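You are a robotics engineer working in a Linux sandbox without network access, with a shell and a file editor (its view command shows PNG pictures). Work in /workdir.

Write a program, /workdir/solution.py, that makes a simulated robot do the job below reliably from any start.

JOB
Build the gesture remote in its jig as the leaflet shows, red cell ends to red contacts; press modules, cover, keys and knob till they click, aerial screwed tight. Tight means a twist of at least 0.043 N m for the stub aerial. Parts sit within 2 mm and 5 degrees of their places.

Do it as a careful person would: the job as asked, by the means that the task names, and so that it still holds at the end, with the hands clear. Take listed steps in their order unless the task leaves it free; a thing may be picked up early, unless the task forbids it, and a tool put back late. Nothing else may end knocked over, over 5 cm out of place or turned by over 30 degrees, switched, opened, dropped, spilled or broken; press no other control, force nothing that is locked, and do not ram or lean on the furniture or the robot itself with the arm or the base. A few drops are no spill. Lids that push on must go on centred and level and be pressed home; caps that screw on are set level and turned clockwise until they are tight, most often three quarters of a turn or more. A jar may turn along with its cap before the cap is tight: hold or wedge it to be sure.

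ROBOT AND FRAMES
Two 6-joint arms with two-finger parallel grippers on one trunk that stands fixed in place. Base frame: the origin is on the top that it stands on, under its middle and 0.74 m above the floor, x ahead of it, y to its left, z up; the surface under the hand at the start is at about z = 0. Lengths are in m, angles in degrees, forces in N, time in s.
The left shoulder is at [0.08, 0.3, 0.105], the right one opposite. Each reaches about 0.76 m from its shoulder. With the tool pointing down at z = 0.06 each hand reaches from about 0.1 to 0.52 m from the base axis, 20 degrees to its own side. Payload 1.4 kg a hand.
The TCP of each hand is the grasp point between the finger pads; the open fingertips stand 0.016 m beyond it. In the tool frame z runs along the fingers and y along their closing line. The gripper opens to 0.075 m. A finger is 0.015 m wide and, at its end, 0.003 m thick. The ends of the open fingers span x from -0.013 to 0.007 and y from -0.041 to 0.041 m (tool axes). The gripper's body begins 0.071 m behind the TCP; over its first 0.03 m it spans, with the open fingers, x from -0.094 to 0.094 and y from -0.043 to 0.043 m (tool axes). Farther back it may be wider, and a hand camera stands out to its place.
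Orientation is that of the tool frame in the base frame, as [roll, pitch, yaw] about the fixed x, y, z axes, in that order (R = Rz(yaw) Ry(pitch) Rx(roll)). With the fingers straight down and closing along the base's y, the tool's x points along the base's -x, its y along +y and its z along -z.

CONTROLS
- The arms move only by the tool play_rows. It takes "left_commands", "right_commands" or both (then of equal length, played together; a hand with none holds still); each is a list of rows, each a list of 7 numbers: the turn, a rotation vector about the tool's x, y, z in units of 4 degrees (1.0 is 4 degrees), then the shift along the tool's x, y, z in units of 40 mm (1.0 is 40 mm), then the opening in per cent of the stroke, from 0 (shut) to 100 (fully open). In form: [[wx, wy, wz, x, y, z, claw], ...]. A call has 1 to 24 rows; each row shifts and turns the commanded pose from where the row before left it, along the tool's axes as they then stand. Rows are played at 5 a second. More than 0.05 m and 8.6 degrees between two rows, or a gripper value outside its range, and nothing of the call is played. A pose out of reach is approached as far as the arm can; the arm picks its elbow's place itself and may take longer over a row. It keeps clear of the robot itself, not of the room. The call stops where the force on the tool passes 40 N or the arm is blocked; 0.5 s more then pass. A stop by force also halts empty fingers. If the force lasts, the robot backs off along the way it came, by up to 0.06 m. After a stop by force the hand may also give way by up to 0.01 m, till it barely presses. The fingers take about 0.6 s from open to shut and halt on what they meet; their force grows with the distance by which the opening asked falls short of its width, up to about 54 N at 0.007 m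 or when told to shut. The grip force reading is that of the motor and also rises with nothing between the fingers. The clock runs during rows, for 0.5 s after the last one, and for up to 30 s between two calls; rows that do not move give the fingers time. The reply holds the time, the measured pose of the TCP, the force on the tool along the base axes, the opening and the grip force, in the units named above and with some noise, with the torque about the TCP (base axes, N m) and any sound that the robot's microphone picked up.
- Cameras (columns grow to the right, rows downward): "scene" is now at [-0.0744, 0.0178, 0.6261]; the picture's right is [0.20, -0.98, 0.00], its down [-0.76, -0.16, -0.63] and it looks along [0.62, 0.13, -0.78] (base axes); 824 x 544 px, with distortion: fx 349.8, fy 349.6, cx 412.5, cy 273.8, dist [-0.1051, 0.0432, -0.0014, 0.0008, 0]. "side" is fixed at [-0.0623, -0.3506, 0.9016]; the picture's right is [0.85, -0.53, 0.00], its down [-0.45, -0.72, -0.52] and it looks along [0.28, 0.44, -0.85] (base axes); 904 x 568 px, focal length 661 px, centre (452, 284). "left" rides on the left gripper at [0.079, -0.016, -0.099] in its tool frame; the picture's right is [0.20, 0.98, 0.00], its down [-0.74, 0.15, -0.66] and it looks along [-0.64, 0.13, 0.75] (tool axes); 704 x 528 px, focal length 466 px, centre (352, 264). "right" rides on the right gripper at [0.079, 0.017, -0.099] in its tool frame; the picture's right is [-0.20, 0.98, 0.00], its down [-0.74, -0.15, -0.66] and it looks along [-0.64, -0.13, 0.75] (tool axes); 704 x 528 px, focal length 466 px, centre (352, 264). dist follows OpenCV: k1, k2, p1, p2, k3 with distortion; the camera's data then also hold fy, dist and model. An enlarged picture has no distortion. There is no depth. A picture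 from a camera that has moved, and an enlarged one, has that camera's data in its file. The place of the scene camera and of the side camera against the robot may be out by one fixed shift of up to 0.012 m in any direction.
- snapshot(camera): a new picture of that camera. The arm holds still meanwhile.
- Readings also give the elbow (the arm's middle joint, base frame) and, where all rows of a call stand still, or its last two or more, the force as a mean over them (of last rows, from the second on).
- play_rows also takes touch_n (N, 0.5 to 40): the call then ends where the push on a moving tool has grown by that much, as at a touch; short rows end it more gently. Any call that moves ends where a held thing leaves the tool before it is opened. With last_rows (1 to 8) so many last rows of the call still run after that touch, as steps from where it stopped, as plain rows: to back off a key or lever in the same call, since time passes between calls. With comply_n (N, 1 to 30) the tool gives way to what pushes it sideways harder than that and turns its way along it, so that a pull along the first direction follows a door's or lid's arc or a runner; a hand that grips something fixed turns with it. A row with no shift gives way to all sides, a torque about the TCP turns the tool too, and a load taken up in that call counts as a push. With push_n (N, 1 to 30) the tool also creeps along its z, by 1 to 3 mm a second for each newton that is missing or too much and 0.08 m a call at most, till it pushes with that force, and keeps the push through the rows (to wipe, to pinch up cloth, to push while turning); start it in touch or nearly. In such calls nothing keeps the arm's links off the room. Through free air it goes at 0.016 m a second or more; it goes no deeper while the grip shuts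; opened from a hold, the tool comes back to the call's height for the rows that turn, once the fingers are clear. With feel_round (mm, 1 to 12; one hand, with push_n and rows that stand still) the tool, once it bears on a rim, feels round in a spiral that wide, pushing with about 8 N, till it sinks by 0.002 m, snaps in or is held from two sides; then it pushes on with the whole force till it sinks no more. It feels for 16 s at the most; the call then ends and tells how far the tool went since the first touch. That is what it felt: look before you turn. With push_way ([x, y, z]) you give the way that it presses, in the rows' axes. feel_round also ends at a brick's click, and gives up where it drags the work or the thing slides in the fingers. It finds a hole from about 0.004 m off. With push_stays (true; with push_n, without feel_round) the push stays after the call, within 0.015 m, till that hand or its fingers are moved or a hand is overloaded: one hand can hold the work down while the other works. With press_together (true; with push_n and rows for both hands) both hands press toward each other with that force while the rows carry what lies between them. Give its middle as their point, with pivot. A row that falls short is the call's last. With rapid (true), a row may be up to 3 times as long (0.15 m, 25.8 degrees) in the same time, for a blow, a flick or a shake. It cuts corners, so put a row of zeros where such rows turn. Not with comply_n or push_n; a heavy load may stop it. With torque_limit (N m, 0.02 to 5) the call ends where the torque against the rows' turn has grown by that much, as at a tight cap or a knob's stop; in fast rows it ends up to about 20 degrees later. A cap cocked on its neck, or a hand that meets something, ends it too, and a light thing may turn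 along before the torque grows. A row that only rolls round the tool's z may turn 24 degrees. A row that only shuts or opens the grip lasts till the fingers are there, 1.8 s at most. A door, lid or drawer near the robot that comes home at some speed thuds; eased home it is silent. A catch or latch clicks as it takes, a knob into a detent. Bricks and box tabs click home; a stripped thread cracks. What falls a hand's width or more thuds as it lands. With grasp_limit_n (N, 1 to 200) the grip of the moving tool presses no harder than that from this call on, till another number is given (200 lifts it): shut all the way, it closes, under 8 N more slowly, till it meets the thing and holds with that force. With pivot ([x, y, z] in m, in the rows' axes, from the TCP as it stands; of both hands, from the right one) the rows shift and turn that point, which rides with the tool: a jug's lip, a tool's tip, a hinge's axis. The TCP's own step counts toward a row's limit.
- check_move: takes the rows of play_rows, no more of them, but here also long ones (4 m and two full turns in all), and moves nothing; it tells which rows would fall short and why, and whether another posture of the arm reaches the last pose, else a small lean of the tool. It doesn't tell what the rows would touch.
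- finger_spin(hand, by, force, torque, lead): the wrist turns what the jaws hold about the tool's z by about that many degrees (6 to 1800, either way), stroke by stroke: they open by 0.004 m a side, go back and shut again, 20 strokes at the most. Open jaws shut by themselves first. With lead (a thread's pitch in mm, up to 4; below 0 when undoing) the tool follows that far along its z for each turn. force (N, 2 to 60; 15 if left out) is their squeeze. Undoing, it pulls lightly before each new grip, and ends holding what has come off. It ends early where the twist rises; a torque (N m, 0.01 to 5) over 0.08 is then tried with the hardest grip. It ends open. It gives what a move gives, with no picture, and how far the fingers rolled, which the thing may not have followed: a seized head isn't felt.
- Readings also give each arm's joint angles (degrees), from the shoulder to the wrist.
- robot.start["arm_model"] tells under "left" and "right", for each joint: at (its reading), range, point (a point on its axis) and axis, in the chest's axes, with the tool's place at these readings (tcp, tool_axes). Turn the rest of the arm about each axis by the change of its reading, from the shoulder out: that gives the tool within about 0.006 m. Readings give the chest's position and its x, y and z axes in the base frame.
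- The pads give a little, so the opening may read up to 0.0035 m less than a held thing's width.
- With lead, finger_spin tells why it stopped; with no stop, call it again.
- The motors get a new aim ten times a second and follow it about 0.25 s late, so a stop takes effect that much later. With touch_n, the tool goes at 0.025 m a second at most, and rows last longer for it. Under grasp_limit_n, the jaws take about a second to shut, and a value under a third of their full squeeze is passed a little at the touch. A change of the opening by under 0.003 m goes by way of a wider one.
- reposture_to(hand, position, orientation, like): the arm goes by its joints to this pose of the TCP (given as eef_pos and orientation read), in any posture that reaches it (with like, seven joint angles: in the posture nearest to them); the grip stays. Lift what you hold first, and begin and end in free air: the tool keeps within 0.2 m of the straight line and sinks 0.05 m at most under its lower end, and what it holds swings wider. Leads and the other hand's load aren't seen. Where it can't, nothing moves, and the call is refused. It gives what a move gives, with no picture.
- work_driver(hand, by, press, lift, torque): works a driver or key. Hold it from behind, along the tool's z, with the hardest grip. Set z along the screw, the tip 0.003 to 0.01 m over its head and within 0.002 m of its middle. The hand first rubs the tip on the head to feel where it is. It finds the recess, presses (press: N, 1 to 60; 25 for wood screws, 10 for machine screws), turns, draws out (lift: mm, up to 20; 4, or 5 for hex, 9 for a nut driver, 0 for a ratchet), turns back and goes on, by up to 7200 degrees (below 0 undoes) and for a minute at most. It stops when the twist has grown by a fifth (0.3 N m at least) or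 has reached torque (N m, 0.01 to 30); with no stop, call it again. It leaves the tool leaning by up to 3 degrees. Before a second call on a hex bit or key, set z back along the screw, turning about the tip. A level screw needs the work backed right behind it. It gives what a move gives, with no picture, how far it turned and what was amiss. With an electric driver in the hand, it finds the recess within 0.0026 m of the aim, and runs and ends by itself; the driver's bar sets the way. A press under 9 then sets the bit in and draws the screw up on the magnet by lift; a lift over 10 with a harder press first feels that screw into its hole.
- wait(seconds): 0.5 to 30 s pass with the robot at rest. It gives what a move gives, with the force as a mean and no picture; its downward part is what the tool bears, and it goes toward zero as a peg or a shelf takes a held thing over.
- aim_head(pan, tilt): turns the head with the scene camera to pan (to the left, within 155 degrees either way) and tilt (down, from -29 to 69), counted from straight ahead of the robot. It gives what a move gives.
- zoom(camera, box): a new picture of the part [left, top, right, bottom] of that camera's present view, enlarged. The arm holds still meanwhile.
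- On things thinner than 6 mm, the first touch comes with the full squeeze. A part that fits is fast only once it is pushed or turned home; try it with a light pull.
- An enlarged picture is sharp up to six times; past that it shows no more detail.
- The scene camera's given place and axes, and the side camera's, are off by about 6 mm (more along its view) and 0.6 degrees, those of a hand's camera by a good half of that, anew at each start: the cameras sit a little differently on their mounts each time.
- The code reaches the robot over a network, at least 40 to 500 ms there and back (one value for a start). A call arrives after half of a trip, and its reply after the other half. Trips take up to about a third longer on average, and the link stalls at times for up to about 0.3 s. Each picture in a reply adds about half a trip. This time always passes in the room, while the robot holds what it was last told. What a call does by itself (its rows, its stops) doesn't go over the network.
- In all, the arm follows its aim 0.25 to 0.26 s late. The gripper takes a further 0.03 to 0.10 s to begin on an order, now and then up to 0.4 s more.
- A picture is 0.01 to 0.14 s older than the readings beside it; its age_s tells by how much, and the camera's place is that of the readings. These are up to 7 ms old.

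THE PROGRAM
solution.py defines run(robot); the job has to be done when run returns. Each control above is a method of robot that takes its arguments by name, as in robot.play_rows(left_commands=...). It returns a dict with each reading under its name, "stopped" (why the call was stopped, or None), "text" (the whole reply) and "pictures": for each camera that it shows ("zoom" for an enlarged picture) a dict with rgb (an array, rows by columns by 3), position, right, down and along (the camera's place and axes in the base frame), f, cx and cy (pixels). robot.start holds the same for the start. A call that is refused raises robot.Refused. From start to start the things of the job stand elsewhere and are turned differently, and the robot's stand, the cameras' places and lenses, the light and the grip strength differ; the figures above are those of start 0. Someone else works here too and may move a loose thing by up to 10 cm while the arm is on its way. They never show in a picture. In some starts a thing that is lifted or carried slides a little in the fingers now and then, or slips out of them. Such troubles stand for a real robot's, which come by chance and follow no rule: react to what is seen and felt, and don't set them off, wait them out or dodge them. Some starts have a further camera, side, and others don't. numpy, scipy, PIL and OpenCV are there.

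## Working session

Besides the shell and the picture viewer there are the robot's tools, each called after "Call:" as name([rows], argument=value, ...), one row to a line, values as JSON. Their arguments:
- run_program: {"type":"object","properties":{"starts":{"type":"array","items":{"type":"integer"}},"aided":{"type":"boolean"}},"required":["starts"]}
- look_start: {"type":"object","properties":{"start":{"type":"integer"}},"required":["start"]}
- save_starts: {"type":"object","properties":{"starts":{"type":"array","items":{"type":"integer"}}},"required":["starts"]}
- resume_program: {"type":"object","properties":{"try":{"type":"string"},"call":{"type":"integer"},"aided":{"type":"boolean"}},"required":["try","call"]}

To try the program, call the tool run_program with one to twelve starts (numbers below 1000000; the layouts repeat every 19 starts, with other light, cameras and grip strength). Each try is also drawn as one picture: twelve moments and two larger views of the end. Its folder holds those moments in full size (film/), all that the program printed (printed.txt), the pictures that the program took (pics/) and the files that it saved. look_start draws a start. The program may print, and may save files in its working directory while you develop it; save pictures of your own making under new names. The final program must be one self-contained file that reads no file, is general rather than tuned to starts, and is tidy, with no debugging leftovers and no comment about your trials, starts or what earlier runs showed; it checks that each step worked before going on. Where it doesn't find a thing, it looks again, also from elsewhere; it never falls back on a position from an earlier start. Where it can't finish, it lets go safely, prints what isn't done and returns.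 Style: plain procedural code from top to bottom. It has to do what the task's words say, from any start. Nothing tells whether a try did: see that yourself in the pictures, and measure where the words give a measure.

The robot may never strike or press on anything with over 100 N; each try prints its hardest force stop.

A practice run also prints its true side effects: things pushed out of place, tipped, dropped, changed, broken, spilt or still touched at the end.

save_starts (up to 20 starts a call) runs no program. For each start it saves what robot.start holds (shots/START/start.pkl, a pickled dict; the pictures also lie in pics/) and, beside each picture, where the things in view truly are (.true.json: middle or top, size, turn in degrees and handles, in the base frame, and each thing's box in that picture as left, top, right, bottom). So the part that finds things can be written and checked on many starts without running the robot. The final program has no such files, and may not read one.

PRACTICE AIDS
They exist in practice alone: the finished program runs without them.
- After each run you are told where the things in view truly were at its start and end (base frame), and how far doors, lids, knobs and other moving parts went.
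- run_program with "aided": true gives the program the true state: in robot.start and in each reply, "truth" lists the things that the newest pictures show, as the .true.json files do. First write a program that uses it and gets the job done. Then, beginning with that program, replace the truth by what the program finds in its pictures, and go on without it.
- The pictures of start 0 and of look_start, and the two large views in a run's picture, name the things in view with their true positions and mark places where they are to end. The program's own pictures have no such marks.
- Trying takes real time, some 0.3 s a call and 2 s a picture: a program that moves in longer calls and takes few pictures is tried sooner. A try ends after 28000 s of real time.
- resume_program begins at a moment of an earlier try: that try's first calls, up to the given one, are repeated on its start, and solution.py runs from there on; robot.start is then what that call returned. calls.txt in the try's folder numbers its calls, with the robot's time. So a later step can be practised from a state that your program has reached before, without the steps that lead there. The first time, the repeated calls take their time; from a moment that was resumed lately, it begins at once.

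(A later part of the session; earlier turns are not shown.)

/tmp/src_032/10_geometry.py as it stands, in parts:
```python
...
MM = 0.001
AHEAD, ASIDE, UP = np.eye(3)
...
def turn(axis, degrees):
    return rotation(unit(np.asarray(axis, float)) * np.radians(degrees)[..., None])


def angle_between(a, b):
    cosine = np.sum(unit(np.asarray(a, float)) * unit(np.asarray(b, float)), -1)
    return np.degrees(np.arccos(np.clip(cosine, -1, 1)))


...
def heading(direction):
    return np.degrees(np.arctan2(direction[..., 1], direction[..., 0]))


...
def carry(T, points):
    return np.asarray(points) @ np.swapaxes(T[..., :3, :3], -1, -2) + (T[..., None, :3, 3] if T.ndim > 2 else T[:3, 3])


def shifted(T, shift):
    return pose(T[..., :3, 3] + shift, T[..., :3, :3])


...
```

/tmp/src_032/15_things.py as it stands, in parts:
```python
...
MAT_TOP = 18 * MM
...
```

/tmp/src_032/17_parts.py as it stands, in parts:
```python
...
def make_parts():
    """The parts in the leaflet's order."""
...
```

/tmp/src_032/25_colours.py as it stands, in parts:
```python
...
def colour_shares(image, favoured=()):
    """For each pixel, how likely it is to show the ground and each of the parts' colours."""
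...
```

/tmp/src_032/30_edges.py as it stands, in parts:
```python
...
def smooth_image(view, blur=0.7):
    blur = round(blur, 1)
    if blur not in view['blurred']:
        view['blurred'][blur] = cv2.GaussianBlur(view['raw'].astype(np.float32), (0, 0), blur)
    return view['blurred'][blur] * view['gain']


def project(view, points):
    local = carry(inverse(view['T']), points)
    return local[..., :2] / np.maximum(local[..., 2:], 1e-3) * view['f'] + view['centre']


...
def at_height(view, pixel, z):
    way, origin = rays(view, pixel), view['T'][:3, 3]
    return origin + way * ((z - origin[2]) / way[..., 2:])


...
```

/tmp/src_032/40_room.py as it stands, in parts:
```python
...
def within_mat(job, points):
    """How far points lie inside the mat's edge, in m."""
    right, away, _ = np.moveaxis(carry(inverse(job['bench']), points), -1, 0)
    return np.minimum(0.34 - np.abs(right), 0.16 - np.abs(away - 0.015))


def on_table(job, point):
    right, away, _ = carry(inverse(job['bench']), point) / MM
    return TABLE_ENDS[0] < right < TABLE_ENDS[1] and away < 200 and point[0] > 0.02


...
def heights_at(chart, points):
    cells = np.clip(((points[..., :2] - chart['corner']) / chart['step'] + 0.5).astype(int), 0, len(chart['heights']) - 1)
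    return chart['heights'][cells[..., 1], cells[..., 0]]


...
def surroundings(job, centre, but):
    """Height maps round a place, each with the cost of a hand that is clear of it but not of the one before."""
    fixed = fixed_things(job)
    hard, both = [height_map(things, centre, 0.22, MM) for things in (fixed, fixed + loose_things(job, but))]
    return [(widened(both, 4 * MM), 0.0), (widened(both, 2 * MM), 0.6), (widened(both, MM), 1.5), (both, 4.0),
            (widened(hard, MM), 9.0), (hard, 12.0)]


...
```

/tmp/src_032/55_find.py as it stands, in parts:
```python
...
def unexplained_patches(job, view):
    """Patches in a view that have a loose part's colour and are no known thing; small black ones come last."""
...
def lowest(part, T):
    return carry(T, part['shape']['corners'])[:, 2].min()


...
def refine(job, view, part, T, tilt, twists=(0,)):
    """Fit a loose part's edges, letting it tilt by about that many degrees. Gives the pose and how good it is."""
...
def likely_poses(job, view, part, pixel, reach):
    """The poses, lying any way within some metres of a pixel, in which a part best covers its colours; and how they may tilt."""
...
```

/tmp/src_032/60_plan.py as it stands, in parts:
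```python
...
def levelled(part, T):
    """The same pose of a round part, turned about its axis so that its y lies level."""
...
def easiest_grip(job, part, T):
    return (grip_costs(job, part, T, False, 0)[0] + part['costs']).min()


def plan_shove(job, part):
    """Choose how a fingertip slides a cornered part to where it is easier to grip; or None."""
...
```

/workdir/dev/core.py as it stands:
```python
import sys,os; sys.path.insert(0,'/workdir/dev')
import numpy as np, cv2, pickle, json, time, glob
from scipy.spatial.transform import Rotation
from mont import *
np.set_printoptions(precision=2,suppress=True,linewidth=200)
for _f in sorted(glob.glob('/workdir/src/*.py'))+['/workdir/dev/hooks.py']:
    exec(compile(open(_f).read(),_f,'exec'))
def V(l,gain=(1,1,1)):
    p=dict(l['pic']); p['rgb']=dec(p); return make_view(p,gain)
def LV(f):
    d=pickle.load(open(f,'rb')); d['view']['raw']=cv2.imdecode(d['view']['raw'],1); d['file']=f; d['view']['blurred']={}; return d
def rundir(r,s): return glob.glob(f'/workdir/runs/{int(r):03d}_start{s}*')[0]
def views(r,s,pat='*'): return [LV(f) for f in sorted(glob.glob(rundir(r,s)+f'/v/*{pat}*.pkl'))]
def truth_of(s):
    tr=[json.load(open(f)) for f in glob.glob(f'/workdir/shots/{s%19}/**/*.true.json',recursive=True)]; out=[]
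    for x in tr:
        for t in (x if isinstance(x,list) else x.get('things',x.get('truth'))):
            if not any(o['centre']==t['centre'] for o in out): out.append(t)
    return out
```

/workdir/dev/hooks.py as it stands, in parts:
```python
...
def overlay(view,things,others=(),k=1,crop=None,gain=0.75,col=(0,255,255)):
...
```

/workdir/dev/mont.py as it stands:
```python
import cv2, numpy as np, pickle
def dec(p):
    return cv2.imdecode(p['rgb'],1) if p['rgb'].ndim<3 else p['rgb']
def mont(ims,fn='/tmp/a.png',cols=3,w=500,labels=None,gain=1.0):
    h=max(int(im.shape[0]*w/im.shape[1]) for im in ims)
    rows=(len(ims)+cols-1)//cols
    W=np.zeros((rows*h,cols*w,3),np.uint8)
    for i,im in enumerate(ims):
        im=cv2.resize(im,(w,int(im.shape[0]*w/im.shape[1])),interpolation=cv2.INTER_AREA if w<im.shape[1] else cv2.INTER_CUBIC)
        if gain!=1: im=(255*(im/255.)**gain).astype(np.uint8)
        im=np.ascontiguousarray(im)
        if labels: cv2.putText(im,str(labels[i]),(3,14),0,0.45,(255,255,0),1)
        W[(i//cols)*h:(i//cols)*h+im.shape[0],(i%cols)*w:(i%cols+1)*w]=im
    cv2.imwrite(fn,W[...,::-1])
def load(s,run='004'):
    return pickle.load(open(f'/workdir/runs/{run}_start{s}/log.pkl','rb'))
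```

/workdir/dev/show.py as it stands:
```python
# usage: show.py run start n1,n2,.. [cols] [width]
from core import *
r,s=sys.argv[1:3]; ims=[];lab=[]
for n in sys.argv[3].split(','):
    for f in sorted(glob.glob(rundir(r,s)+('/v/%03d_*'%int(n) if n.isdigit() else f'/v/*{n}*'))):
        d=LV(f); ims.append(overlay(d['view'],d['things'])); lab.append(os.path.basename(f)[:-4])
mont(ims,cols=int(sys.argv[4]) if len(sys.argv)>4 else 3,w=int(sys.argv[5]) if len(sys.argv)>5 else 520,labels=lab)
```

```bash
cd /workdir && cat dev/t34.py; ls runs/032_start124/cp; ./lg 32 124 400 'cell|errors' | grep -E 'found|plan|look|ERR|errors|slip' | head -24 | cut -c1-200
```

```text
from t13 import *
def show(job,p,tag):
    job['verbose']=1; t0=time.time(); c=(grip_costs(job,p,levelled(p,p['T']),False,0)[0]+p['costs']).min()
    s=plan_shove(job,p); m=carry(p['T'],p['shape']['middle'])
    print(tag,np.round(m/MM),'pick %.1f'%c,s and (s['arm']['side'],'%.1f'%s['cost'],s['opening'],np.round(s['move']/MM),np.round(s['first'][:3,3]/MM),np.round(s['first'][:3,2],2),'gap %.0f'%(1000*body_gap(s['arm'],joints_to_reach(s['arm'],s['first'])))),'%.1fs'%(time.time()-t0))
job=mock(10); p=[q for q in job['parts'] if q['kind']=='cell' and q['T'][0,3]<0.12][0]; p['T']=pose([0.113,0.306,0.007],turn(UP,-105)); show(job,p,'10')
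job=pickle.load(open('runs/027_start105/cp/0257_after_cell.pkl','rb'))[0]; p=[q for q in job['parts'] if not q['done']][0]; q=make_parts()[0]; p.update({k:q[k] for k in('grips','widths','costs','fitting','shunned')}); show(job,p,'105'); print(p['T'].round(2), lowest(p,p['T']))
for f in sorted(glob.glob('runs/027_start111/cp/*after_screen*'))[::2]:
    job=pickle.load(open(f,'rb'))[0]; p=job['parts'][4]; q=make_parts()[4]; p.update({k:q[k] for k in('grips','widths','costs','fitting','shunned')}); show(job,p,f[-28:])
0083_calibrated.pkl
0094_after_cell.pkl
0237_after_cell.pkl
0250_over_cell.pkl
0268_after_cell.pkl
0284_over_cell.pkl
0317_after_cell.pkl
0441_after_cell.pkl
0443_after_cell.pkl
0446_after_cell.pkl
0448_after_cell.pkl
0451_after_cell.pkl
0454_after_cell.pkl
0456_after_cell.pkl
0459_after_cell.pkl
0462_after_cell.pkl
0464_after_cell.pkl
0467_after_cell.pkl
0470_after_cell.pkl
   14   12 found cell [290.9 -206.8 24.8] 0.37 0.69 0.67
   14   14 found cell [294.0 194.1 27.2] 18.35 0.76 0.63
  107   32 errors [0.6 -0.2 0.6 0.6 0.6 1.2 1.0 0.0 0.4 0.2 0.7 0.1 -0.6 -1.2 -0.6 -1.7 0.2 0.4 0.4 -0.5]
  150   41 errors [-0.3 0.2 0.4 -0.4 -1.0 0.5 0.8 0.2 0.4 0.0 -0.6 -0.1 -0.6 0.4 -1.6 1.2 -0.7 -0.0 0.3 0.3]
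  150   41 plan cell right 2.51 True tilt 9.69 181.39 22.35  
  155   42 look cell (0.61 0.49) [-2.4 -0.4 -0.0] 1.81 17.47
  155   42 plan cell right 1.82 True tilt 8.54 2.88 1.08  
  170   42 ERR 94 the cell slipped from the fingers 
  362   68 found cell [293.0 -163.3 43.5] 89.24 0.73 0.42
  362   71 plan cell right 10.14 False tilt 39.04 137.35 49.45  (to [300.0 -205.0 29.2] 10.00)
  370   71 look cell (0.58 0.57) [-0.4 2.1 -1.8] 88.77 16.13
  370   74 plan cell right 9.45 False tilt 39.81 3.99 2.18  (to [300.0 -205.0 29.2] 10.00)
  399   75 look cell (0.56 0.31) [3.3 -2.9 -4.3] 0.22 18.22
  399   75 plan cell right 2.34 True tilt 10.11 12.73 29.64  
  403   76 look cell (0.55 0.53) [0.5 5.9 -3.9] 0.49 13.97
  403   76 plan cell right 1.87 True tilt 10.47 4.41 1.34  
  437   79 plan cell left 1.33 True tilt 9.72 319.32 88.70  
  453   79 look cell (0.62 0.66) [-6.6 -2.7 -3.4] 0.28 14.66
  453   80 plan cell left 0.54 True tilt 9.75 8.12 0.48  
  723  100 found cell [111.3 308.8 5.5] 0.59 0.57 0.66
  723  100 plan cell none [111.1 309.7 7.2] 0.59
  740  100 look cell None None None None
  740  103 ERR 441 no way to grip the cell 
  740  103 plan cell none [111.1 309.7 7.2] 0.59
```

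```bash
cd /workdir && cat > dev/t35.py <<'EOF'
from t13 import *
job=pickle.load(open('runs/032_start124/cp/0441_after_cell.pkl','rb'))[0]
p=[q for q in job['parts'] if not q['done']][0]; q=make_parts()[0]; p.update({k:q[k] for k in('grips','widths','costs','fitting','shunned')})
part=p
T, shape, level = levelled(part, part['T']), part['shape'], lowest(part, part['T'])
print(T.round(3), level, job['arms'][0]['errors'][6:9]/MM)
for o in job['parts']:
    if o['T'] is not None and not o['done']: print(o['name'], np.round(carry(o['T'],o['shape']['middle'])/MM))
middle, corners = carry(T, shape['middle']), carry(T, shape['corners'])
after=surroundings(job, middle, part)
for move in np.concatenate([turn(UP, np.arange(0, 360, 20.0)) @ AHEAD * length for length in (0.04, 0.07, 0.1)]):
    passed = corners + np.linspace(0.2, 1, 6)[:, None, None] * move
    ok=(np.all(heights_at(after[3][0], passed) < passed[..., 2] + 3 * MM), on_table(job, middle + 2 * move), within_mat(job, middle + move) * np.sign(level - MAT_TOP / 2) > 0.025)
    if sum(ok)>=2: print(np.round(move/MM), [int(o) for o in ok], '%.1f'%easiest_grip(job, part, shifted(T, move)) if all(ok) else '')
job['verbose']=1
print(plan_shove(job,p))
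EOF
python dev/t35.py 2>&1 | tail -70
```

```text
[[-0.26  0.97  0.    0.11]
 [-0.97 -0.26  0.01  0.31]
 [ 0.01 -0.    1.    0.01]
 [ 0.    0.    0.    1.  ]] 0.0 [11.96  0.56  1.5 ]
cell [111. 310.   7.]
board [449. 182.  41.]
screen module [ 188. -168.    9.]
tilt module [152. -57.   7.]
radio module [509.  13.  25.]
buzzer [324. 288.  25.]
cover [ 443. -286.   36.]
blue key [225. -13.  24.]
purple key [ 360. -422.    6.]
yellow key [ 223. -356.   24.]
green key [ 356. -167.   24.]
red key [ 228. -115.   24.]
white key [ 228. -262.   24.]
knob [173. 214.   8.]
aerial [283. 260.  59.]
[40.  0.  0.] [0, 1, 1] 
[38. 14.  0.] [0, 1, 1] 
[31. 26.  0.] [0, 1, 1] 
[20. 35.  0.] [0, 1, 1] 
[ 7. 39.  0.] [0, 1, 1] 
[-7. 39.  0.] [0, 1, 1] 
[-20.  35.   0.] [0, 1, 1] 
[-31.  26.   0.] [0, 1, 1] 
[-38.  14.   0.] [0, 1, 1] 
[-40.   0.   0.] [0, 1, 1] 
[-38. -14.   0.] [0, 1, 1] 
[-31. -26.   0.] [0, 1, 1] 
[-20. -35.   0.] [0, 1, 1] 
[ -7. -39.   0.] [0, 1, 1] 
[  7. -39.   0.] [0, 1, 1] 
[ 20. -35.   0.] [0, 1, 1] 
[ 31. -26.   0.] [0, 1, 1] 
[ 38. -14.   0.] [0, 1, 1] 
[70.  0.  0.] [1, 1, 1] 1.2
[66. 24.  0.] [1, 1, 1] 1.0
[54. 45.  0.] [0, 1, 1] 
[35. 61.  0.] [0, 1, 1] 
[12. 69.  0.] [0, 1, 1] 
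[-12.  69.   0.] [0, 1, 1] 
[-35.  61.   0.] [0, 1, 1] 
[-35. -61.   0.] [0, 1, 1] 
[-12. -69.   0.] [0, 1, 1] 
[ 12. -69.   0.] [0, 1, 1] 
[ 35. -61.   0.] [1, 1, 1] 15.4
[ 54. -45.   0.] [1, 1, 1] 3.5
[ 66. -24.   0.] [1, 1, 1] 2.2
[94. 34.  0.] [1, 1, 1] 0.0
[77. 64.  0.] [1, 1, 1] 0.2
[50. 87.  0.] [0, 1, 1] 
[17. 98.  0.] [0, 1, 1] 
[-17.  98.   0.] [0, 1, 1] 
[-17. -98.   0.] [0, 1, 1] 
[ 17. -98.   0.] [0, 1, 1] 
[ 50. -87.   0.] [0, 1, 1] 
[ 77. -64.   0.] [0, 1, 1] 
None
```

```bash
cd /workdir && grep -n -B6 'found cell \[111' runs/032_start124/log.txt | cut -c1-160; ls runs/032_start124/v | tail -40 | tr '\n' ' '
```

```text
386-  691   98   view 152 scan right
387-  707   98   view 153 scan left
388-  712   98   view 154 scan left
389-  718   99   view 155 scan left
390-  723   99   view 156 scan left
391-  723  100   search cell [(786, 0.57, 0.66, 1)]
392:  723  100 found cell [111.3 308.8 5.5] 0.59 0.57 0.66
130_scan_scene.pkl 131_close_red.pkl 132_scan_right.pkl 133_scan_left.pkl 134_scan_left.pkl 135_scan_left.pkl 136_scan_left.pkl 137_scan_right.pkl 138_scan_right.pkl 139_scan_right.pkl 140_scan_right.pkl 141_scan_right.pkl 142_scan_left.pkl 143_scan_left.pkl 144_close_red.pkl 145_scan_left.pkl 146_scan_left.pkl 147_close_red.pkl 148_scan_right.pkl 149_scan_right.pkl 150_scan_right.pkl 151_scan_right.pkl 152_scan_right.pkl 153_scan_left.pkl 154_scan_left.pkl 155_scan_left.pkl 156_scan_left.pkl 157_close_red.pkl 158_look_cell.pkl 159_look_cell.pkl 160_look_cell.pkl 161_look_cell.pkl 162_look_cell.pkl 163_look_cell.pkl 164_look_cell.pkl 165_look_cell.pkl 166_look_cell.pkl 167_look_cell.pkl 168_look_cell.pkl 169_look_cell.pkl 
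```

```bash
cd /workdir && python dev/show.py 32 124 130,144,147,156,157,158,159,160,161 3 520
```

```text
(no output)
```

View /tmp/a.png

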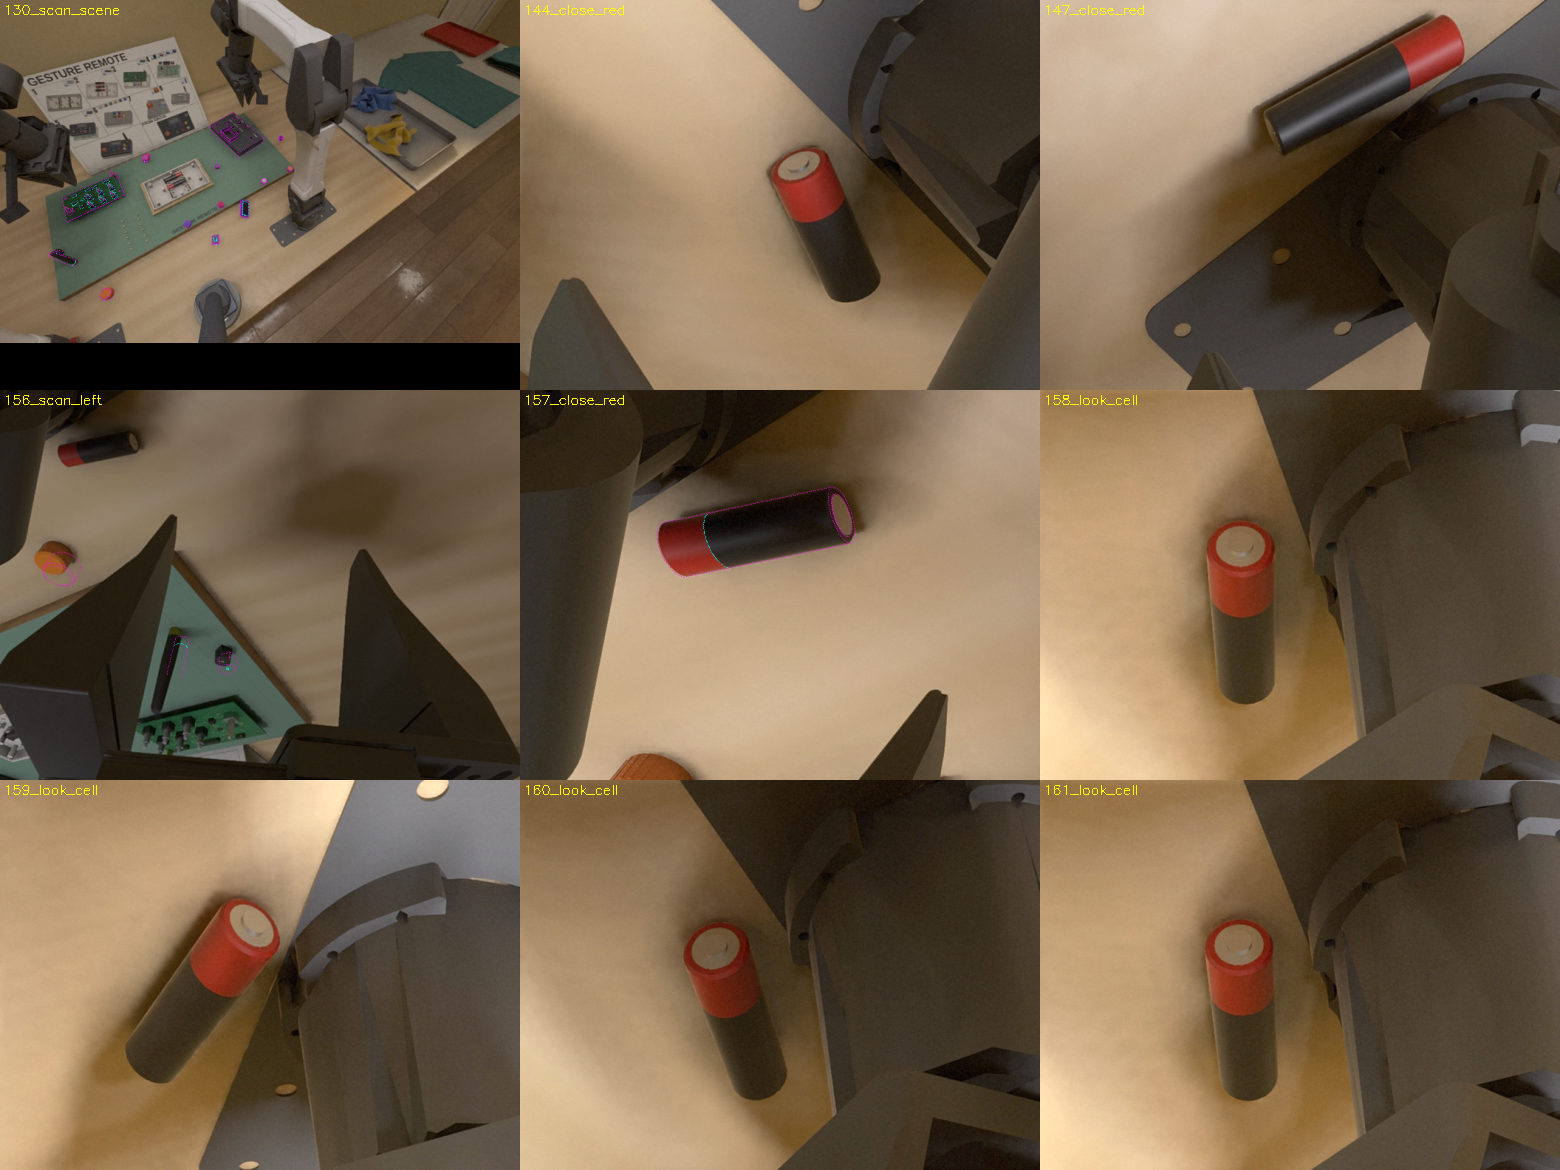

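```bash
cd /workdir && grep -n -B3 -E 'view (144|147|158|159|160) ' runs/032_start124/log.txt | cut -c1-220; cat src/25_colours.py; cat dev/core.py | head -40
```

```text
374-  638   93   view 142 scan left
375-  641   94   view 143 scan left
376-  641   95   search cell [(156, 0.08, 0.37, 30), (158, 0.07, 0.36, 47), (105, 0.1, 0.2, 0)]
377:  641   95   view 144 close red
378-  649   95   view 145 scan left
379-  654   95   view 146 scan left
380-  654   97   search cell [(256, 0.06, 0.58, 0), (268, 0.07, 0.59, 21), (229, 0.05, 0.5, 0), (224, 0.08, 0.52, 49)]
381:  654   97   view 147 close red
--
395-  740  100 locate right 0.00 [0.0 -0.0 0.0 -0.0 0.0 -0.0]
396-  740  100   search cell [(-102, 0.08, -0.5, 0)]
397-  740  100 outline cell 0.29
398:  740  100   view 158 look cell
--
403-  746  103 locate right 0.00 [0.0 -0.0 0.0 -0.0 0.0 0.0]
404-  746  104   search cell [(36, 0.09, 0.07, 0), (55, 0.09, 0.13, 26), (69, 0.08, 0.22, 23), (28, 0.06, 0.06, 27), (-112, 0.05, -0.48, 1)]
405-  746  104 outline cell 0.20
406:  746  104   view 159 look cell
--
411-  754  108 locate right 0.00 [0.0 -0.0 0.0 0.0 -0.0 0.0]
412-  754  108   search cell [(88, 0.12, 0.25, 1), (74, 0.15, 0.16, 46), (59, 0.11, 0.16, 20), (-115, 0.08, -0.55, 1)]
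413-  754  108 outline cell 0.24
414:  754  108   view 160 look cell
# ---------------------------------------------------------------- colours in light and shade

PALETTE = list(COLOURS)
PALETTE_RGB = np.array(list(COLOURS.values()), np.float32)
PART_COLOURS = ('red', 'orange', 'yellow', 'green', 'blue', 'purple', 'white', 'black', 'board', 'brass')
LOOKS_LIKE = {'cover': 'black', 'finger': 'black', 'tray': 'white', 'jig': 'wood', 'rim': 'wood', 'grey': 'any'}
DARKNESS, TINT_STEP, TINT_COUNT = 14.0, 0.065, 50
SHADE = np.array([0.09, 0.06, 0.02])


def lighting(direct, depth=1.0):
    """How bright red, green and blue look with that share of the direct light; what is left in shade is brownish."""
    return (direct + (1 - direct) * SHADE[0] * (SHADE / SHADE[0]) ** depth) ** (1 / 2.2)


def tint_index(rgb):
    steps = np.clip(np.log(np.maximum(rgb, 0) / DARKNESS + 1) / TINT_STEP + 0.5, 0, TINT_COUNT - 1).astype(int)
    return steps @ [TINT_COUNT ** 2, TINT_COUNT, 1]


def tint_tables(count=60000):
    """For each colour and each tint in a picture: how often the colour shows as that tint, and how well the two suit."""
    chance = np.random.default_rng(0)
    direct = np.where(chance.random((count, 1)) < 0.45, 1.0, chance.random((count, 1)) ** 3)
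    dimming = chance.normal(0, 0.15, (count, 1)) - chance.exponential(0.18, (count, 1)) * (1 - direct)
    light = lighting(direct, chance.uniform(0.3, 1.9, (count, 1))) * np.exp(dimming)
    sheen = chance.exponential(1, (count, 1)) ** 1.5
    cast, grain = np.exp(chance.normal(0, 0.025, (count, 3))), chance.normal(0, 1.2, (count, 3))
    often, suits = [], []
    for name, colour in zip(PALETTE[:-1], PALETTE_RGB):
        gloss = 7 if name in MATT else 32
        seen = np.minimum((colour ** 2.2 + sheen * gloss ** 2.2) ** (1 / 2.2) * light, 300) * cast + grain
        counts = np.bincount(tint_index(seen), minlength=TINT_COUNT ** 3).reshape([TINT_COUNT] * 3).astype(np.float32) / count
        often.append(gaussian_filter(counts, 0.6).ravel() + 0.05 * gaussian_filter(counts, 2.0).ravel())
        suits.append(1 - 1 / (1 + gaussian_filter(counts, 1.4).ravel() / 1e-5))
    return np.array(often + [0 * often[0] + 2e-6]), np.array(suits + [0 * suits[0] + 0.9])


TINT_ODDS, TINT_SUITS = tint_tables()


def colour_shares(image, favoured=()):
    """For each pixel, how likely it is to show the ground and each of the parts' colours."""
    index = tint_index(image)
    odds = {name: TINT_ODDS[PALETTE.index(name)][index] * (5 if name in ('mat', 'wood', *favoured) else 1)
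            for name in ('mat', 'wood') + PART_COLOURS}
    total = sum(odds.values()) + 2e-7
    return {name: value / total for name, value in odds.items()}


import sys,os; sys.path.insert(0,'/workdir/dev')
import numpy as np, cv2, pickle, json, time, glob
from scipy.spatial.transform import Rotation
from mont import *
np.set_printoptions(precision=2,suppress=True,linewidth=200)
for _f in sorted(glob.glob('/workdir/src/*.py'))+['/workdir/dev/hooks.py']:
    exec(compile(open(_f).read(),_f,'exec'))
def V(l,gain=(1,1,1)):
    p=dict(l['pic']); p['rgb']=dec(p); return make_view(p,gain)
def LV(f):
    d=pickle.load(open(f,'rb')); d['view']['raw']=cv2.imdecode(d['view']['raw'],1); d['file']=f; d['view']['blurred']={}; return d
def rundir(r,s): return glob.glob(f'/workdir/runs/{int(r):03d}_start{s}*')[0]
def views(r,s,pat='*'): return [LV(f) for f in sorted(glob.glob(rundir(r,s)+f'/v/*{pat}*.pkl'))]
def truth_of(s):
    tr=[json.load(open(f)) for f in glob.glob(f'/workdir/shots/{s%19}/**/*.true.json',recursive=True)]; out=[]
    for x in tr:
        for t in (x if isinstance(x,list) else x.get('things',x.get('truth'))):
            if not any(o['centre']==t['centre'] for o in out): out.append(t)
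    return out
```

```bash
cd /workdir && cat src/30_edges.py
```

```text
# ---------------------------------------------------------------- pictures, and fitting shapes to their edges

def make_view(picture, gain=(1.0, 1.0, 1.0)):
    """A picture with its camera's pose, free of distortion and colour cast."""
    rgb, f, cx, cy = picture['rgb'], picture['f'], picture['cx'] - 0.5, picture['cy'] - 0.5
    if picture.get('dist') is not None:
        lens = np.array([[f, 0, cx], [0, picture.get('fy', f), cy], [0, 0, 1]])
        rgb = cv2.undistort(rgb, lens, np.array(picture['dist'], float), None, np.array([[f, 0, cx], [0, f, cy], [0, 0, 1]]))
    return {'T': camera_pose(picture), 'f': f, 'centre': np.array([cx, cy]), 'raw': rgb, 'in front': [], 'blurred': {},
            'gain': np.array(gain, np.float32), 'size': np.array(rgb.shape[1::-1])}


def smooth_image(view, blur=0.7):
    blur = round(blur, 1)
    if blur not in view['blurred']:
        view['blurred'][blur] = cv2.GaussianBlur(view['raw'].astype(np.float32), (0, 0), blur)
    return view['blurred'][blur] * view['gain']


def project(view, points):
    local = carry(inverse(view['T']), points)
    return local[..., :2] / np.maximum(local[..., 2:], 1e-3) * view['f'] + view['centre']


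def rays(view, pixels):
    flat = (np.asarray(pixels, float) - view['centre']) / view['f']
    return unit(np.concatenate([flat, np.ones_like(flat[..., :1])], -1)) @ view['T'][:3, :3].T


def at_height(view, pixel, z):
    way, origin = rays(view, pixel), view['T'][:3, 3]
    return origin + way * ((z - origin[2]) / way[..., 2:])


def in_picture(view, pixels, margin=0):
    return np.all((pixels >= margin) & (pixels <= view['size'] - 1 - margin), -1)


def sample(image, pixels):
    flat = pixels.reshape(len(pixels), -1, 2).astype(np.float32)
    values = cv2.remap(image, flat, None, cv2.INTER_LINEAR, borderMode=cv2.BORDER_REPLICATE)
    return values.reshape(pixels.shape[:-1] + image.shape[2:])


def look_along(view, things, pixels):
    """What the things, given as (shape, pose), should show at the pixels: distance, thing, solid, normal, colour."""
    origin, ways = view['T'][:3, 3], rays(view, pixels)
    distance, which, solid = np.full(len(ways), np.inf), np.full(len(ways), -1), np.full(len(ways), -1)
    normal, colour = np.zeros((len(ways), 3)), np.full(len(ways), PALETTE.index('any'))
    for index, (shape, T) in enumerate(things):
        middle = carry(T, shape['middle']) - origin
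        near = np.flatnonzero(middle @ middle - (ways @ middle) ** 2 < shape['radius'] ** 2)
        if len(near):
            found, face = cast_rays(shape, T, origin, ways[near])
            nearer = found < distance[near]
            hit, face = near[nearer], face[nearer]
            distance[hit], which[hit], solid[hit] = found[nearer], index, shape['owner'][face]
            normal[hit] = shape['planes'][face, :3] @ T[:3, :3].T
            colour[hit] = np.array([PALETTE.index(name) for name in shape['colours']])[solid[hit]]
    return distance, which, solid, normal, colour


def visible_edges(view, shape, T, others=(), count=500):
    """Points on the edges of a shape that the view should show, with the colours to expect on both sides."""
    front = shape['planes'][:, :3] @ carry(inverse(T), view['T'][:3, 3]) > shape['planes'][:, 3]
    a, b = shape['faces'].T
    sharp = np.sum(shape['planes'][a, :3] * shape['planes'][b, :3], 1) < 0.8
    drawn = (front[a] != front[b]) | (front[a] & front[b] & sharp)
    corners = carry(T, shape['corners'])
    ahead = (corners - view['T'][:3, 3]) @ view['T'][:3, 2] > 0.02
    drawn &= ahead[shape['edges']].all(1)
    edges, owner, outline = shape['edges'][drawn], shape['owner'][a[drawn]], (front[a] != front[b])[drawn]
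    if not len(edges):
        return None
    pixels = project(view, corners)
    spans = pixels[edges[:, 1]] - pixels[edges[:, 0]]
    lengths = np.linalg.norm(spans, axis=1) + 1e-9
    ends = np.cumsum(lengths)
    stations = np.arange(1.0, ends[-1], max(2.5, ends[-1] / 20000))
    on = np.searchsorted(ends, stations)
    share = (1 - (ends[on] - stations) / lengths[on])[:, None]
    points = corners[edges[on, 0]] * (1 - share) + corners[edges[on, 1]] * share
    at = project(view, points)
    keep = np.flatnonzero(in_picture(view, at, 4))
    if len(keep) < 4:
        return None
    keep = keep[np.linspace(0, len(keep) - 1, min(len(keep), 2 * count)).astype(int)]
    on, points, at = on[keep], points[keep], at[keep]
    across = unit(spans[on][:, ::-1] * [1, -1])
    seen = look_along(view, [(shape, T)] + list(others), np.r_[at - 0.6 * across, at + 0.6 * across])
    distance, which, solid, normal, names = [np.stack(np.split(x, 2)) for x in seen]
    colour = PALETTE_RGB[names] * lighting(0.25 * (1 + normal[..., 2:]) ** 2)
    depth = np.linalg.norm(points - view['T'][:3, 3], axis=1)
    slack = 0.0004 + 3 * depth / view['f']
    own = (which == 0) & ((np.abs(distance - depth) < slack) | ((solid == owner[on]) & outline[on]))
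    shown = own.any(0) & (own | (distance > depth - 2 * slack)).all(0)
    tints = np.log(colour + DARKNESS)
    step = tints[1] - tints[0]
    plain = ~(np.linalg.norm(step, axis=1) > 0.35) | (names[0] == names[1]) | (names == PALETTE.index('white')).any(0)
    distinct = (~plain | (np.sum(normal[0] * normal[1], 1) < 0.8) | (np.isnan(colour[0, :, 0]) != np.isnan(colour[1, :, 0]))
                | ~(np.abs(distance[0] - np.minimum(distance[1], 9)) < 6 * slack))
    keep = shown & distinct
    if keep.sum() < 4:
        return None
    return {'points': carry(inverse(T), points[keep]), 'across': across[keep], 'plain': plain[keep],
            'before': colour[0, keep], 'after': colour[1, keep], 'names': names[:, keep]}


def edge_length(view, shape, T, others):
    """How much of a shape's edges the view should show, with the faint ones counting less."""
    edges = visible_edges(view, shape, T, others + view['in front'], 5000)
    return 0.0 if edges is None else np.where(edges['plain'], 0.6, 1.0).sum()


def edge_evidence(image, edges, pixels, reach):
    """For offsets across each edge: how steeply the picture changes there, and how well its two sides suit the edge."""
    across = edges['across'][:, None]
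    offsets = np.arange(-reach - 3, reach + 4)[None, :, None]
    line = pixels[:, None] + offsets * across
    along = across[..., ::-1] * [1, -1]
    profile = (sample(image, line - along) + sample(image, line) + sample(image, line + along)) / 3
    change = profile[:, 4:-2] - profile[:, 2:-4]
    plain = edges['plain'][:, None]
    expected = unit(np.nan_to_num(edges['after'] - edges['before']))[:, None]
    steep = np.where(plain, np.linalg.norm(change, axis=2), np.sum(change * expected, 2))
    tints = np.log(profile + DARKNESS)
    strength = np.linalg.norm(tints[:, 4:-2] - tints[:, 2:-4], axis=2)
    index = tint_index(profile)
    suit = TINT_SUITS[edges['names'][0][:, None], index[:, 1:-5]] * TINT_SUITS[edges['names'][1][:, None], index[:, 5:-1]]
    quality = strength ** 2 / (strength ** 2 + 0.1 ** 2) * (steep > 0) * (0.1 + 0.9 * suit) * np.where(plain, 0.6, 1.0)
    return steep, quality


def edge_peaks(image, edges, pixels, reach):
    """The three likeliest offsets of each edge in the picture, in pixels, and their qualities."""
    steep, quality = edge_evidence(image, edges, pixels, reach + 1)
    left, mid, right = steep[:, :-2], steep[:, 1:-1], steep[:, 2:]
    peak = (mid > left) & (mid >= right)
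    offset = np.arange(-reach, reach + 1) + np.clip(0.5 * (left - right) / np.minimum(left - 2 * mid + right, -1e-6), -0.5, 0.5)
    quality = quality[:, 1:-1] * peak * np.sqrt(np.clip(mid / (mid.max(1, keepdims=True) + 1e-6), 0, 1))
    best = np.argsort(-quality, axis=1)[:, :3]
    return np.take_along_axis(offset, best, 1), np.take_along_axis(quality, best, 1)


def pixel_slopes(view, points, about):
    """How the pixels of the points move when these shift, and turn about a point."""
    local = carry(inverse(view['T']), points)
    slopes = np.zeros((len(points), 2, 3))
    slopes[:, 0, 0] = slopes[:, 1, 1] = 1
    slopes[:, :, 2] = -local[:, :2] / local[:, 2:]
    slopes = slopes * (view['f'] / local[:, 2])[:, None, None] @ view['T'][:3, :3].T
    return np.concatenate([slopes, np.cross((points - about)[:, None], slopes)], 2)


def coarse_align(view, shape, T, others, reach, twists=(0.0,)):
    """The pose of the shape, swung round the camera and about the upright, whose edges best meet the picture's."""
    edges = visible_edges(view, shape, T, list(others) + view['in front'], 300)
    if edges is None:
        return T
    stride = max(1, int(round(reach / 14)))
    tints = np.log(smooth_image(view, 0.5 + 0.6 * stride) + DARKNESS)
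    expected = unit(np.nan_to_num(np.log((edges['after'] + DARKNESS) / (edges['before'] + DARKNESS))))[:, None]
    steps = np.arange(-reach, reach + 1, stride)
    shifts = np.stack(np.meshgrid(steps, steps), -1).reshape(-1, 2)
    best = (-np.inf, T)
    for twist in twists:
        trial = nudged(T, np.r_[0, 0, 0, UP * np.radians(twist)], carry(T, shape['middle']))
        pixels = project(view, carry(trial, edges['points']))
        spots, across = pixels[:, None] + shifts, edges['across'][:, None] * stride
        change = sample(tints, spots + across) - sample(tints, spots - across)
        gain = np.where(edges['plain'][:, None], 0.3 * np.linalg.norm(change, axis=2), np.sum(change * expected, 2))
        score = np.tanh(gain / 0.3).sum(0)
        if score.max() > best[0]:
            middle = pixels.mean(0)
            swing = turn_between(rays(view, middle), rays(view, middle + shifts[score.argmax()]))
            best = (score.max(), nudged(trial, np.r_[0, 0, 0, rotation_vector(swing)], view['T'][:3, 3]))
    return best[1]


def fit_edges(views, shape, T, others=(), guess=None, weights=None, reaches=(10, 5, 3), count=400):
    """Move a shape till its edges lie on those in the views.

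    Gives the pose, the share of the expected edges that were met, and the weights of the result.
    """
    guess = T if guess is None else guess
    weights = spread(30, 30) if weights is None else weights
    images = [smooth_image(view) for view in views]
    share, total = 0.0, weights
    for reach in reaches:
        found = []
        for view, image in zip(views, images):
            edges = visible_edges(view, shape, T, list(others) + view['in front'], count)
            if edges is not None:
                pixels = project(view, carry(T, edges['points']))
                found.append((view, edges, pixels) + edge_peaks(image, edges, pixels, reach))
        if not found:
            return T, 0.0, weights
        for width in np.linspace(0.7, 0.35, 4) * reach:
            total, pull, met, wanted = weights.copy(), weights @ difference(guess, T), 0.0, 0.0
            for view, edges, pixels, offsets, qualities in found:
                points = carry(T, edges['points'])
                gaps = offsets - np.sum((project(view, points) - pixels) * edges['across'], 1)[:, None]
                votes = qualities * np.exp(-0.5 * (gaps / width) ** 2)
                pick = votes.argmax(1)[:, None]
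                gap, vote = np.take_along_axis(gaps, pick, 1)[:, 0], np.take_along_axis(votes, pick, 1)[:, 0]
                slopes = np.einsum('ni,nij->nj', edges['across'], pixel_slopes(view, points, T[:3, 3]))
                trust = vote * min(1.0, 60 / len(vote)) / max(0.8, 0.5 * width) ** 2
                total += slopes.T @ (slopes * trust[:, None])
                pull += slopes.T @ (gap * trust)
                met += vote.sum()
                wanted += np.where(edges['plain'], 0.6, 1.0).sum()
            T = nudged(T, np.linalg.solve(total, pull))
            share = met / wanted
    return T, share, total
```

```bash
cd /workdir && cat > dev/t36.py <<'EOF'
from core import *
job=pickle.load(open('runs/032_start124/cp/0441_after_cell.pkl','rb'))[0]
p=[q for q in job['parts'] if not q['done']][0]; T0=p['T']; ims=[]
log=lambda *a: None
for n in (144,147,157,158,159,160):
    d=LV(glob.glob(rundir(32,124)+'/v/%03d_*'%n)[0]); v=d['view']; p['T']=None
    px=v['size']/2 if n!=147 else np.array([0.62,0.22])*v['size']
    if n==144: px=np.array([0.58,0.55])*v['size']
    print(n, v['gain'], v['T'][:3,3], np.round(at_height(v,px,0.007)/MM))
    fs=[refine(job,v,p,T,tilt) for T,tilt in likely_poses(job,v,p,px,0.022)]
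    print([(round(f['score']),round(f['share'],2),round(f['fill'],2)) for f in fs])
    fs.sort(key=lambda f:-f['score'])
    ims.append(overlay(v,[(p['shape'],f['T']) for f in fs[:1]]+[(p['shape'],T0)]))
mont(ims,cols=3,w=520)
EOF
python dev/t36.py
```

```text
144 [1.25 1.26 1.36] [0.09 0.09 0.25] [115. 302.   7.]
[(404, np.float64(0.47), np.float32(0.41)), (169, np.float64(0.08), np.float32(0.38)), (53, np.float64(0.04), np.float32(0.12)), (113, np.float64(0.09), np.float32(0.24))]
147 [1.25 1.26 1.36] [0.24 0.33 0.23] [113. 308.   7.]
[(272, np.float64(0.07), np.float32(0.59)), (281, np.float64(0.08), np.float32(0.59)), (825, np.float64(0.56), np.float32(0.65)), (258, np.float64(0.08), np.float32(0.57)), (191, np.float64(0.2), np.float32(0.4))]
157 [1.25 1.26 1.36] [0.09 0.44 0.23] [125. 306.   7.]
[(783, np.float64(0.56), np.float32(0.67))]
158 [1.42 1.5  1.64] [0.08 0.1  0.17] [111. 309.   7.]
[(0, np.float64(0.15), np.float32(-0.11))]
159 [1.36 1.43 1.57] [0.18 0.11 0.17] [111. 309.   7.]
[(43, np.float64(0.09), np.float32(0.1)), (72, np.float64(0.06), np.float32(0.21)), (19, np.float64(0.1), np.float32(0.02)), (68, np.float64(0.06), np.float32(0.29)), (43, np.float64(0.07), np.float32(0.11))]
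160 [1.31 1.37 1.51] [0.04 0.11 0.17] [111. 309.   7.]
[(109, np.float64(0.14), np.float32(0.28)), (79, np.float64(0.14), np.float32(0.17)), (60, np.float64(0.11), np.float32(0.16))]
```

```bash
cd /workdir && cat > dev/t36.py <<'EOF'
from core import *
job=pickle.load(open('runs/032_start124/cp/0441_after_cell.pkl','rb'))[0]
p=[q for q in job['parts'] if not q['done']][0]; T0=p['T']; ims=[]
log=lambda *a: None
for n in (144,147,158,159,160):
    d=LV(glob.glob(rundir(32,124)+'/v/%03d_*'%n)[0]); v=d['view']; p['T']=None
    px=[q for q in unexplained_patches(job,v) if q['colour']=='red'][0]['pixel'] if n<150 else project(v,T0[:3,3])
    ps=likely_poses(job,v,p,px,0.022)
    print(n,[(np.round(T[:3,3]/MM), round(heading(T[:3,0])), round(float(angle_between(T[:3,2],UP)))) for T,_ in ps])
    fs=[refine(job,v,p,T,tilt,(0,-5,5)) for T,tilt in ps]
    print([(round(f['score']),round(float(f['share']),2),round(float(f['fill']),2)) for f in fs])
    fs=[refine(job,v,p,T,tilt,(0,-6,6,-12,12,-18,18)) for T,tilt in ps]
    print([(round(f['score']),round(float(f['share']),2),round(float(f['fill']),2)) for f in fs])
    ims.append(overlay(v,[(p['shape'],ps[0][0])]+[(p['shape'],T0)]*(n>150)))
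    sh=colour_shares(smooth_image(v),['black','red'])
    ims.append((np.stack([sh['red'],sh['wood'],sh['black']],-1)*255).astype(np.uint8))
mont(ims,cols=4,w=400)
EOF
python dev/t36.py
```

```text
144 [(array([ 97., 271.,  16.]), 30, 24), (array([ 95., 268.,  23.]), 15, 48), (array([ 95., 281.,   7.]), 45, 0)]
[(158, 0.09, 0.34), (162, 0.08, 0.37), (128, 0.08, 0.27)]
[(146, 0.11, 0.29), (138, 0.08, 0.33), (148, 0.11, 0.29)]
147 [(array([ 98., 306.,   7.]), -60, 0), (array([103., 307.,  16.]), -75, 24), (array([ 95., 282.,   7.]), 30, 0), (array([106., 306.,  22.]), -75, 48), (array([101., 282.,  22.]), 45, 48)]
[(272, 0.06, 0.6), (305, 0.09, 0.64), (243, 0.05, 0.51), (218, 0.07, 0.52), (223, 0.08, 0.57)]
[(291, 0.06, 0.65), (305, 0.09, 0.64), (269, 0.07, 0.6), (194, 0.07, 0.43), (163, 0.05, 0.41)]
158 []
[]
[]Traceback (most recent call last):
  File "/workdir/dev/t36.py", line 14, in <module>
    ims.append(overlay(v,[(p['shape'],ps[0][0])]+[(p['shape'],T0)]*(n>150)))
                                      ~~^^^
IndexError: list index out of range
```

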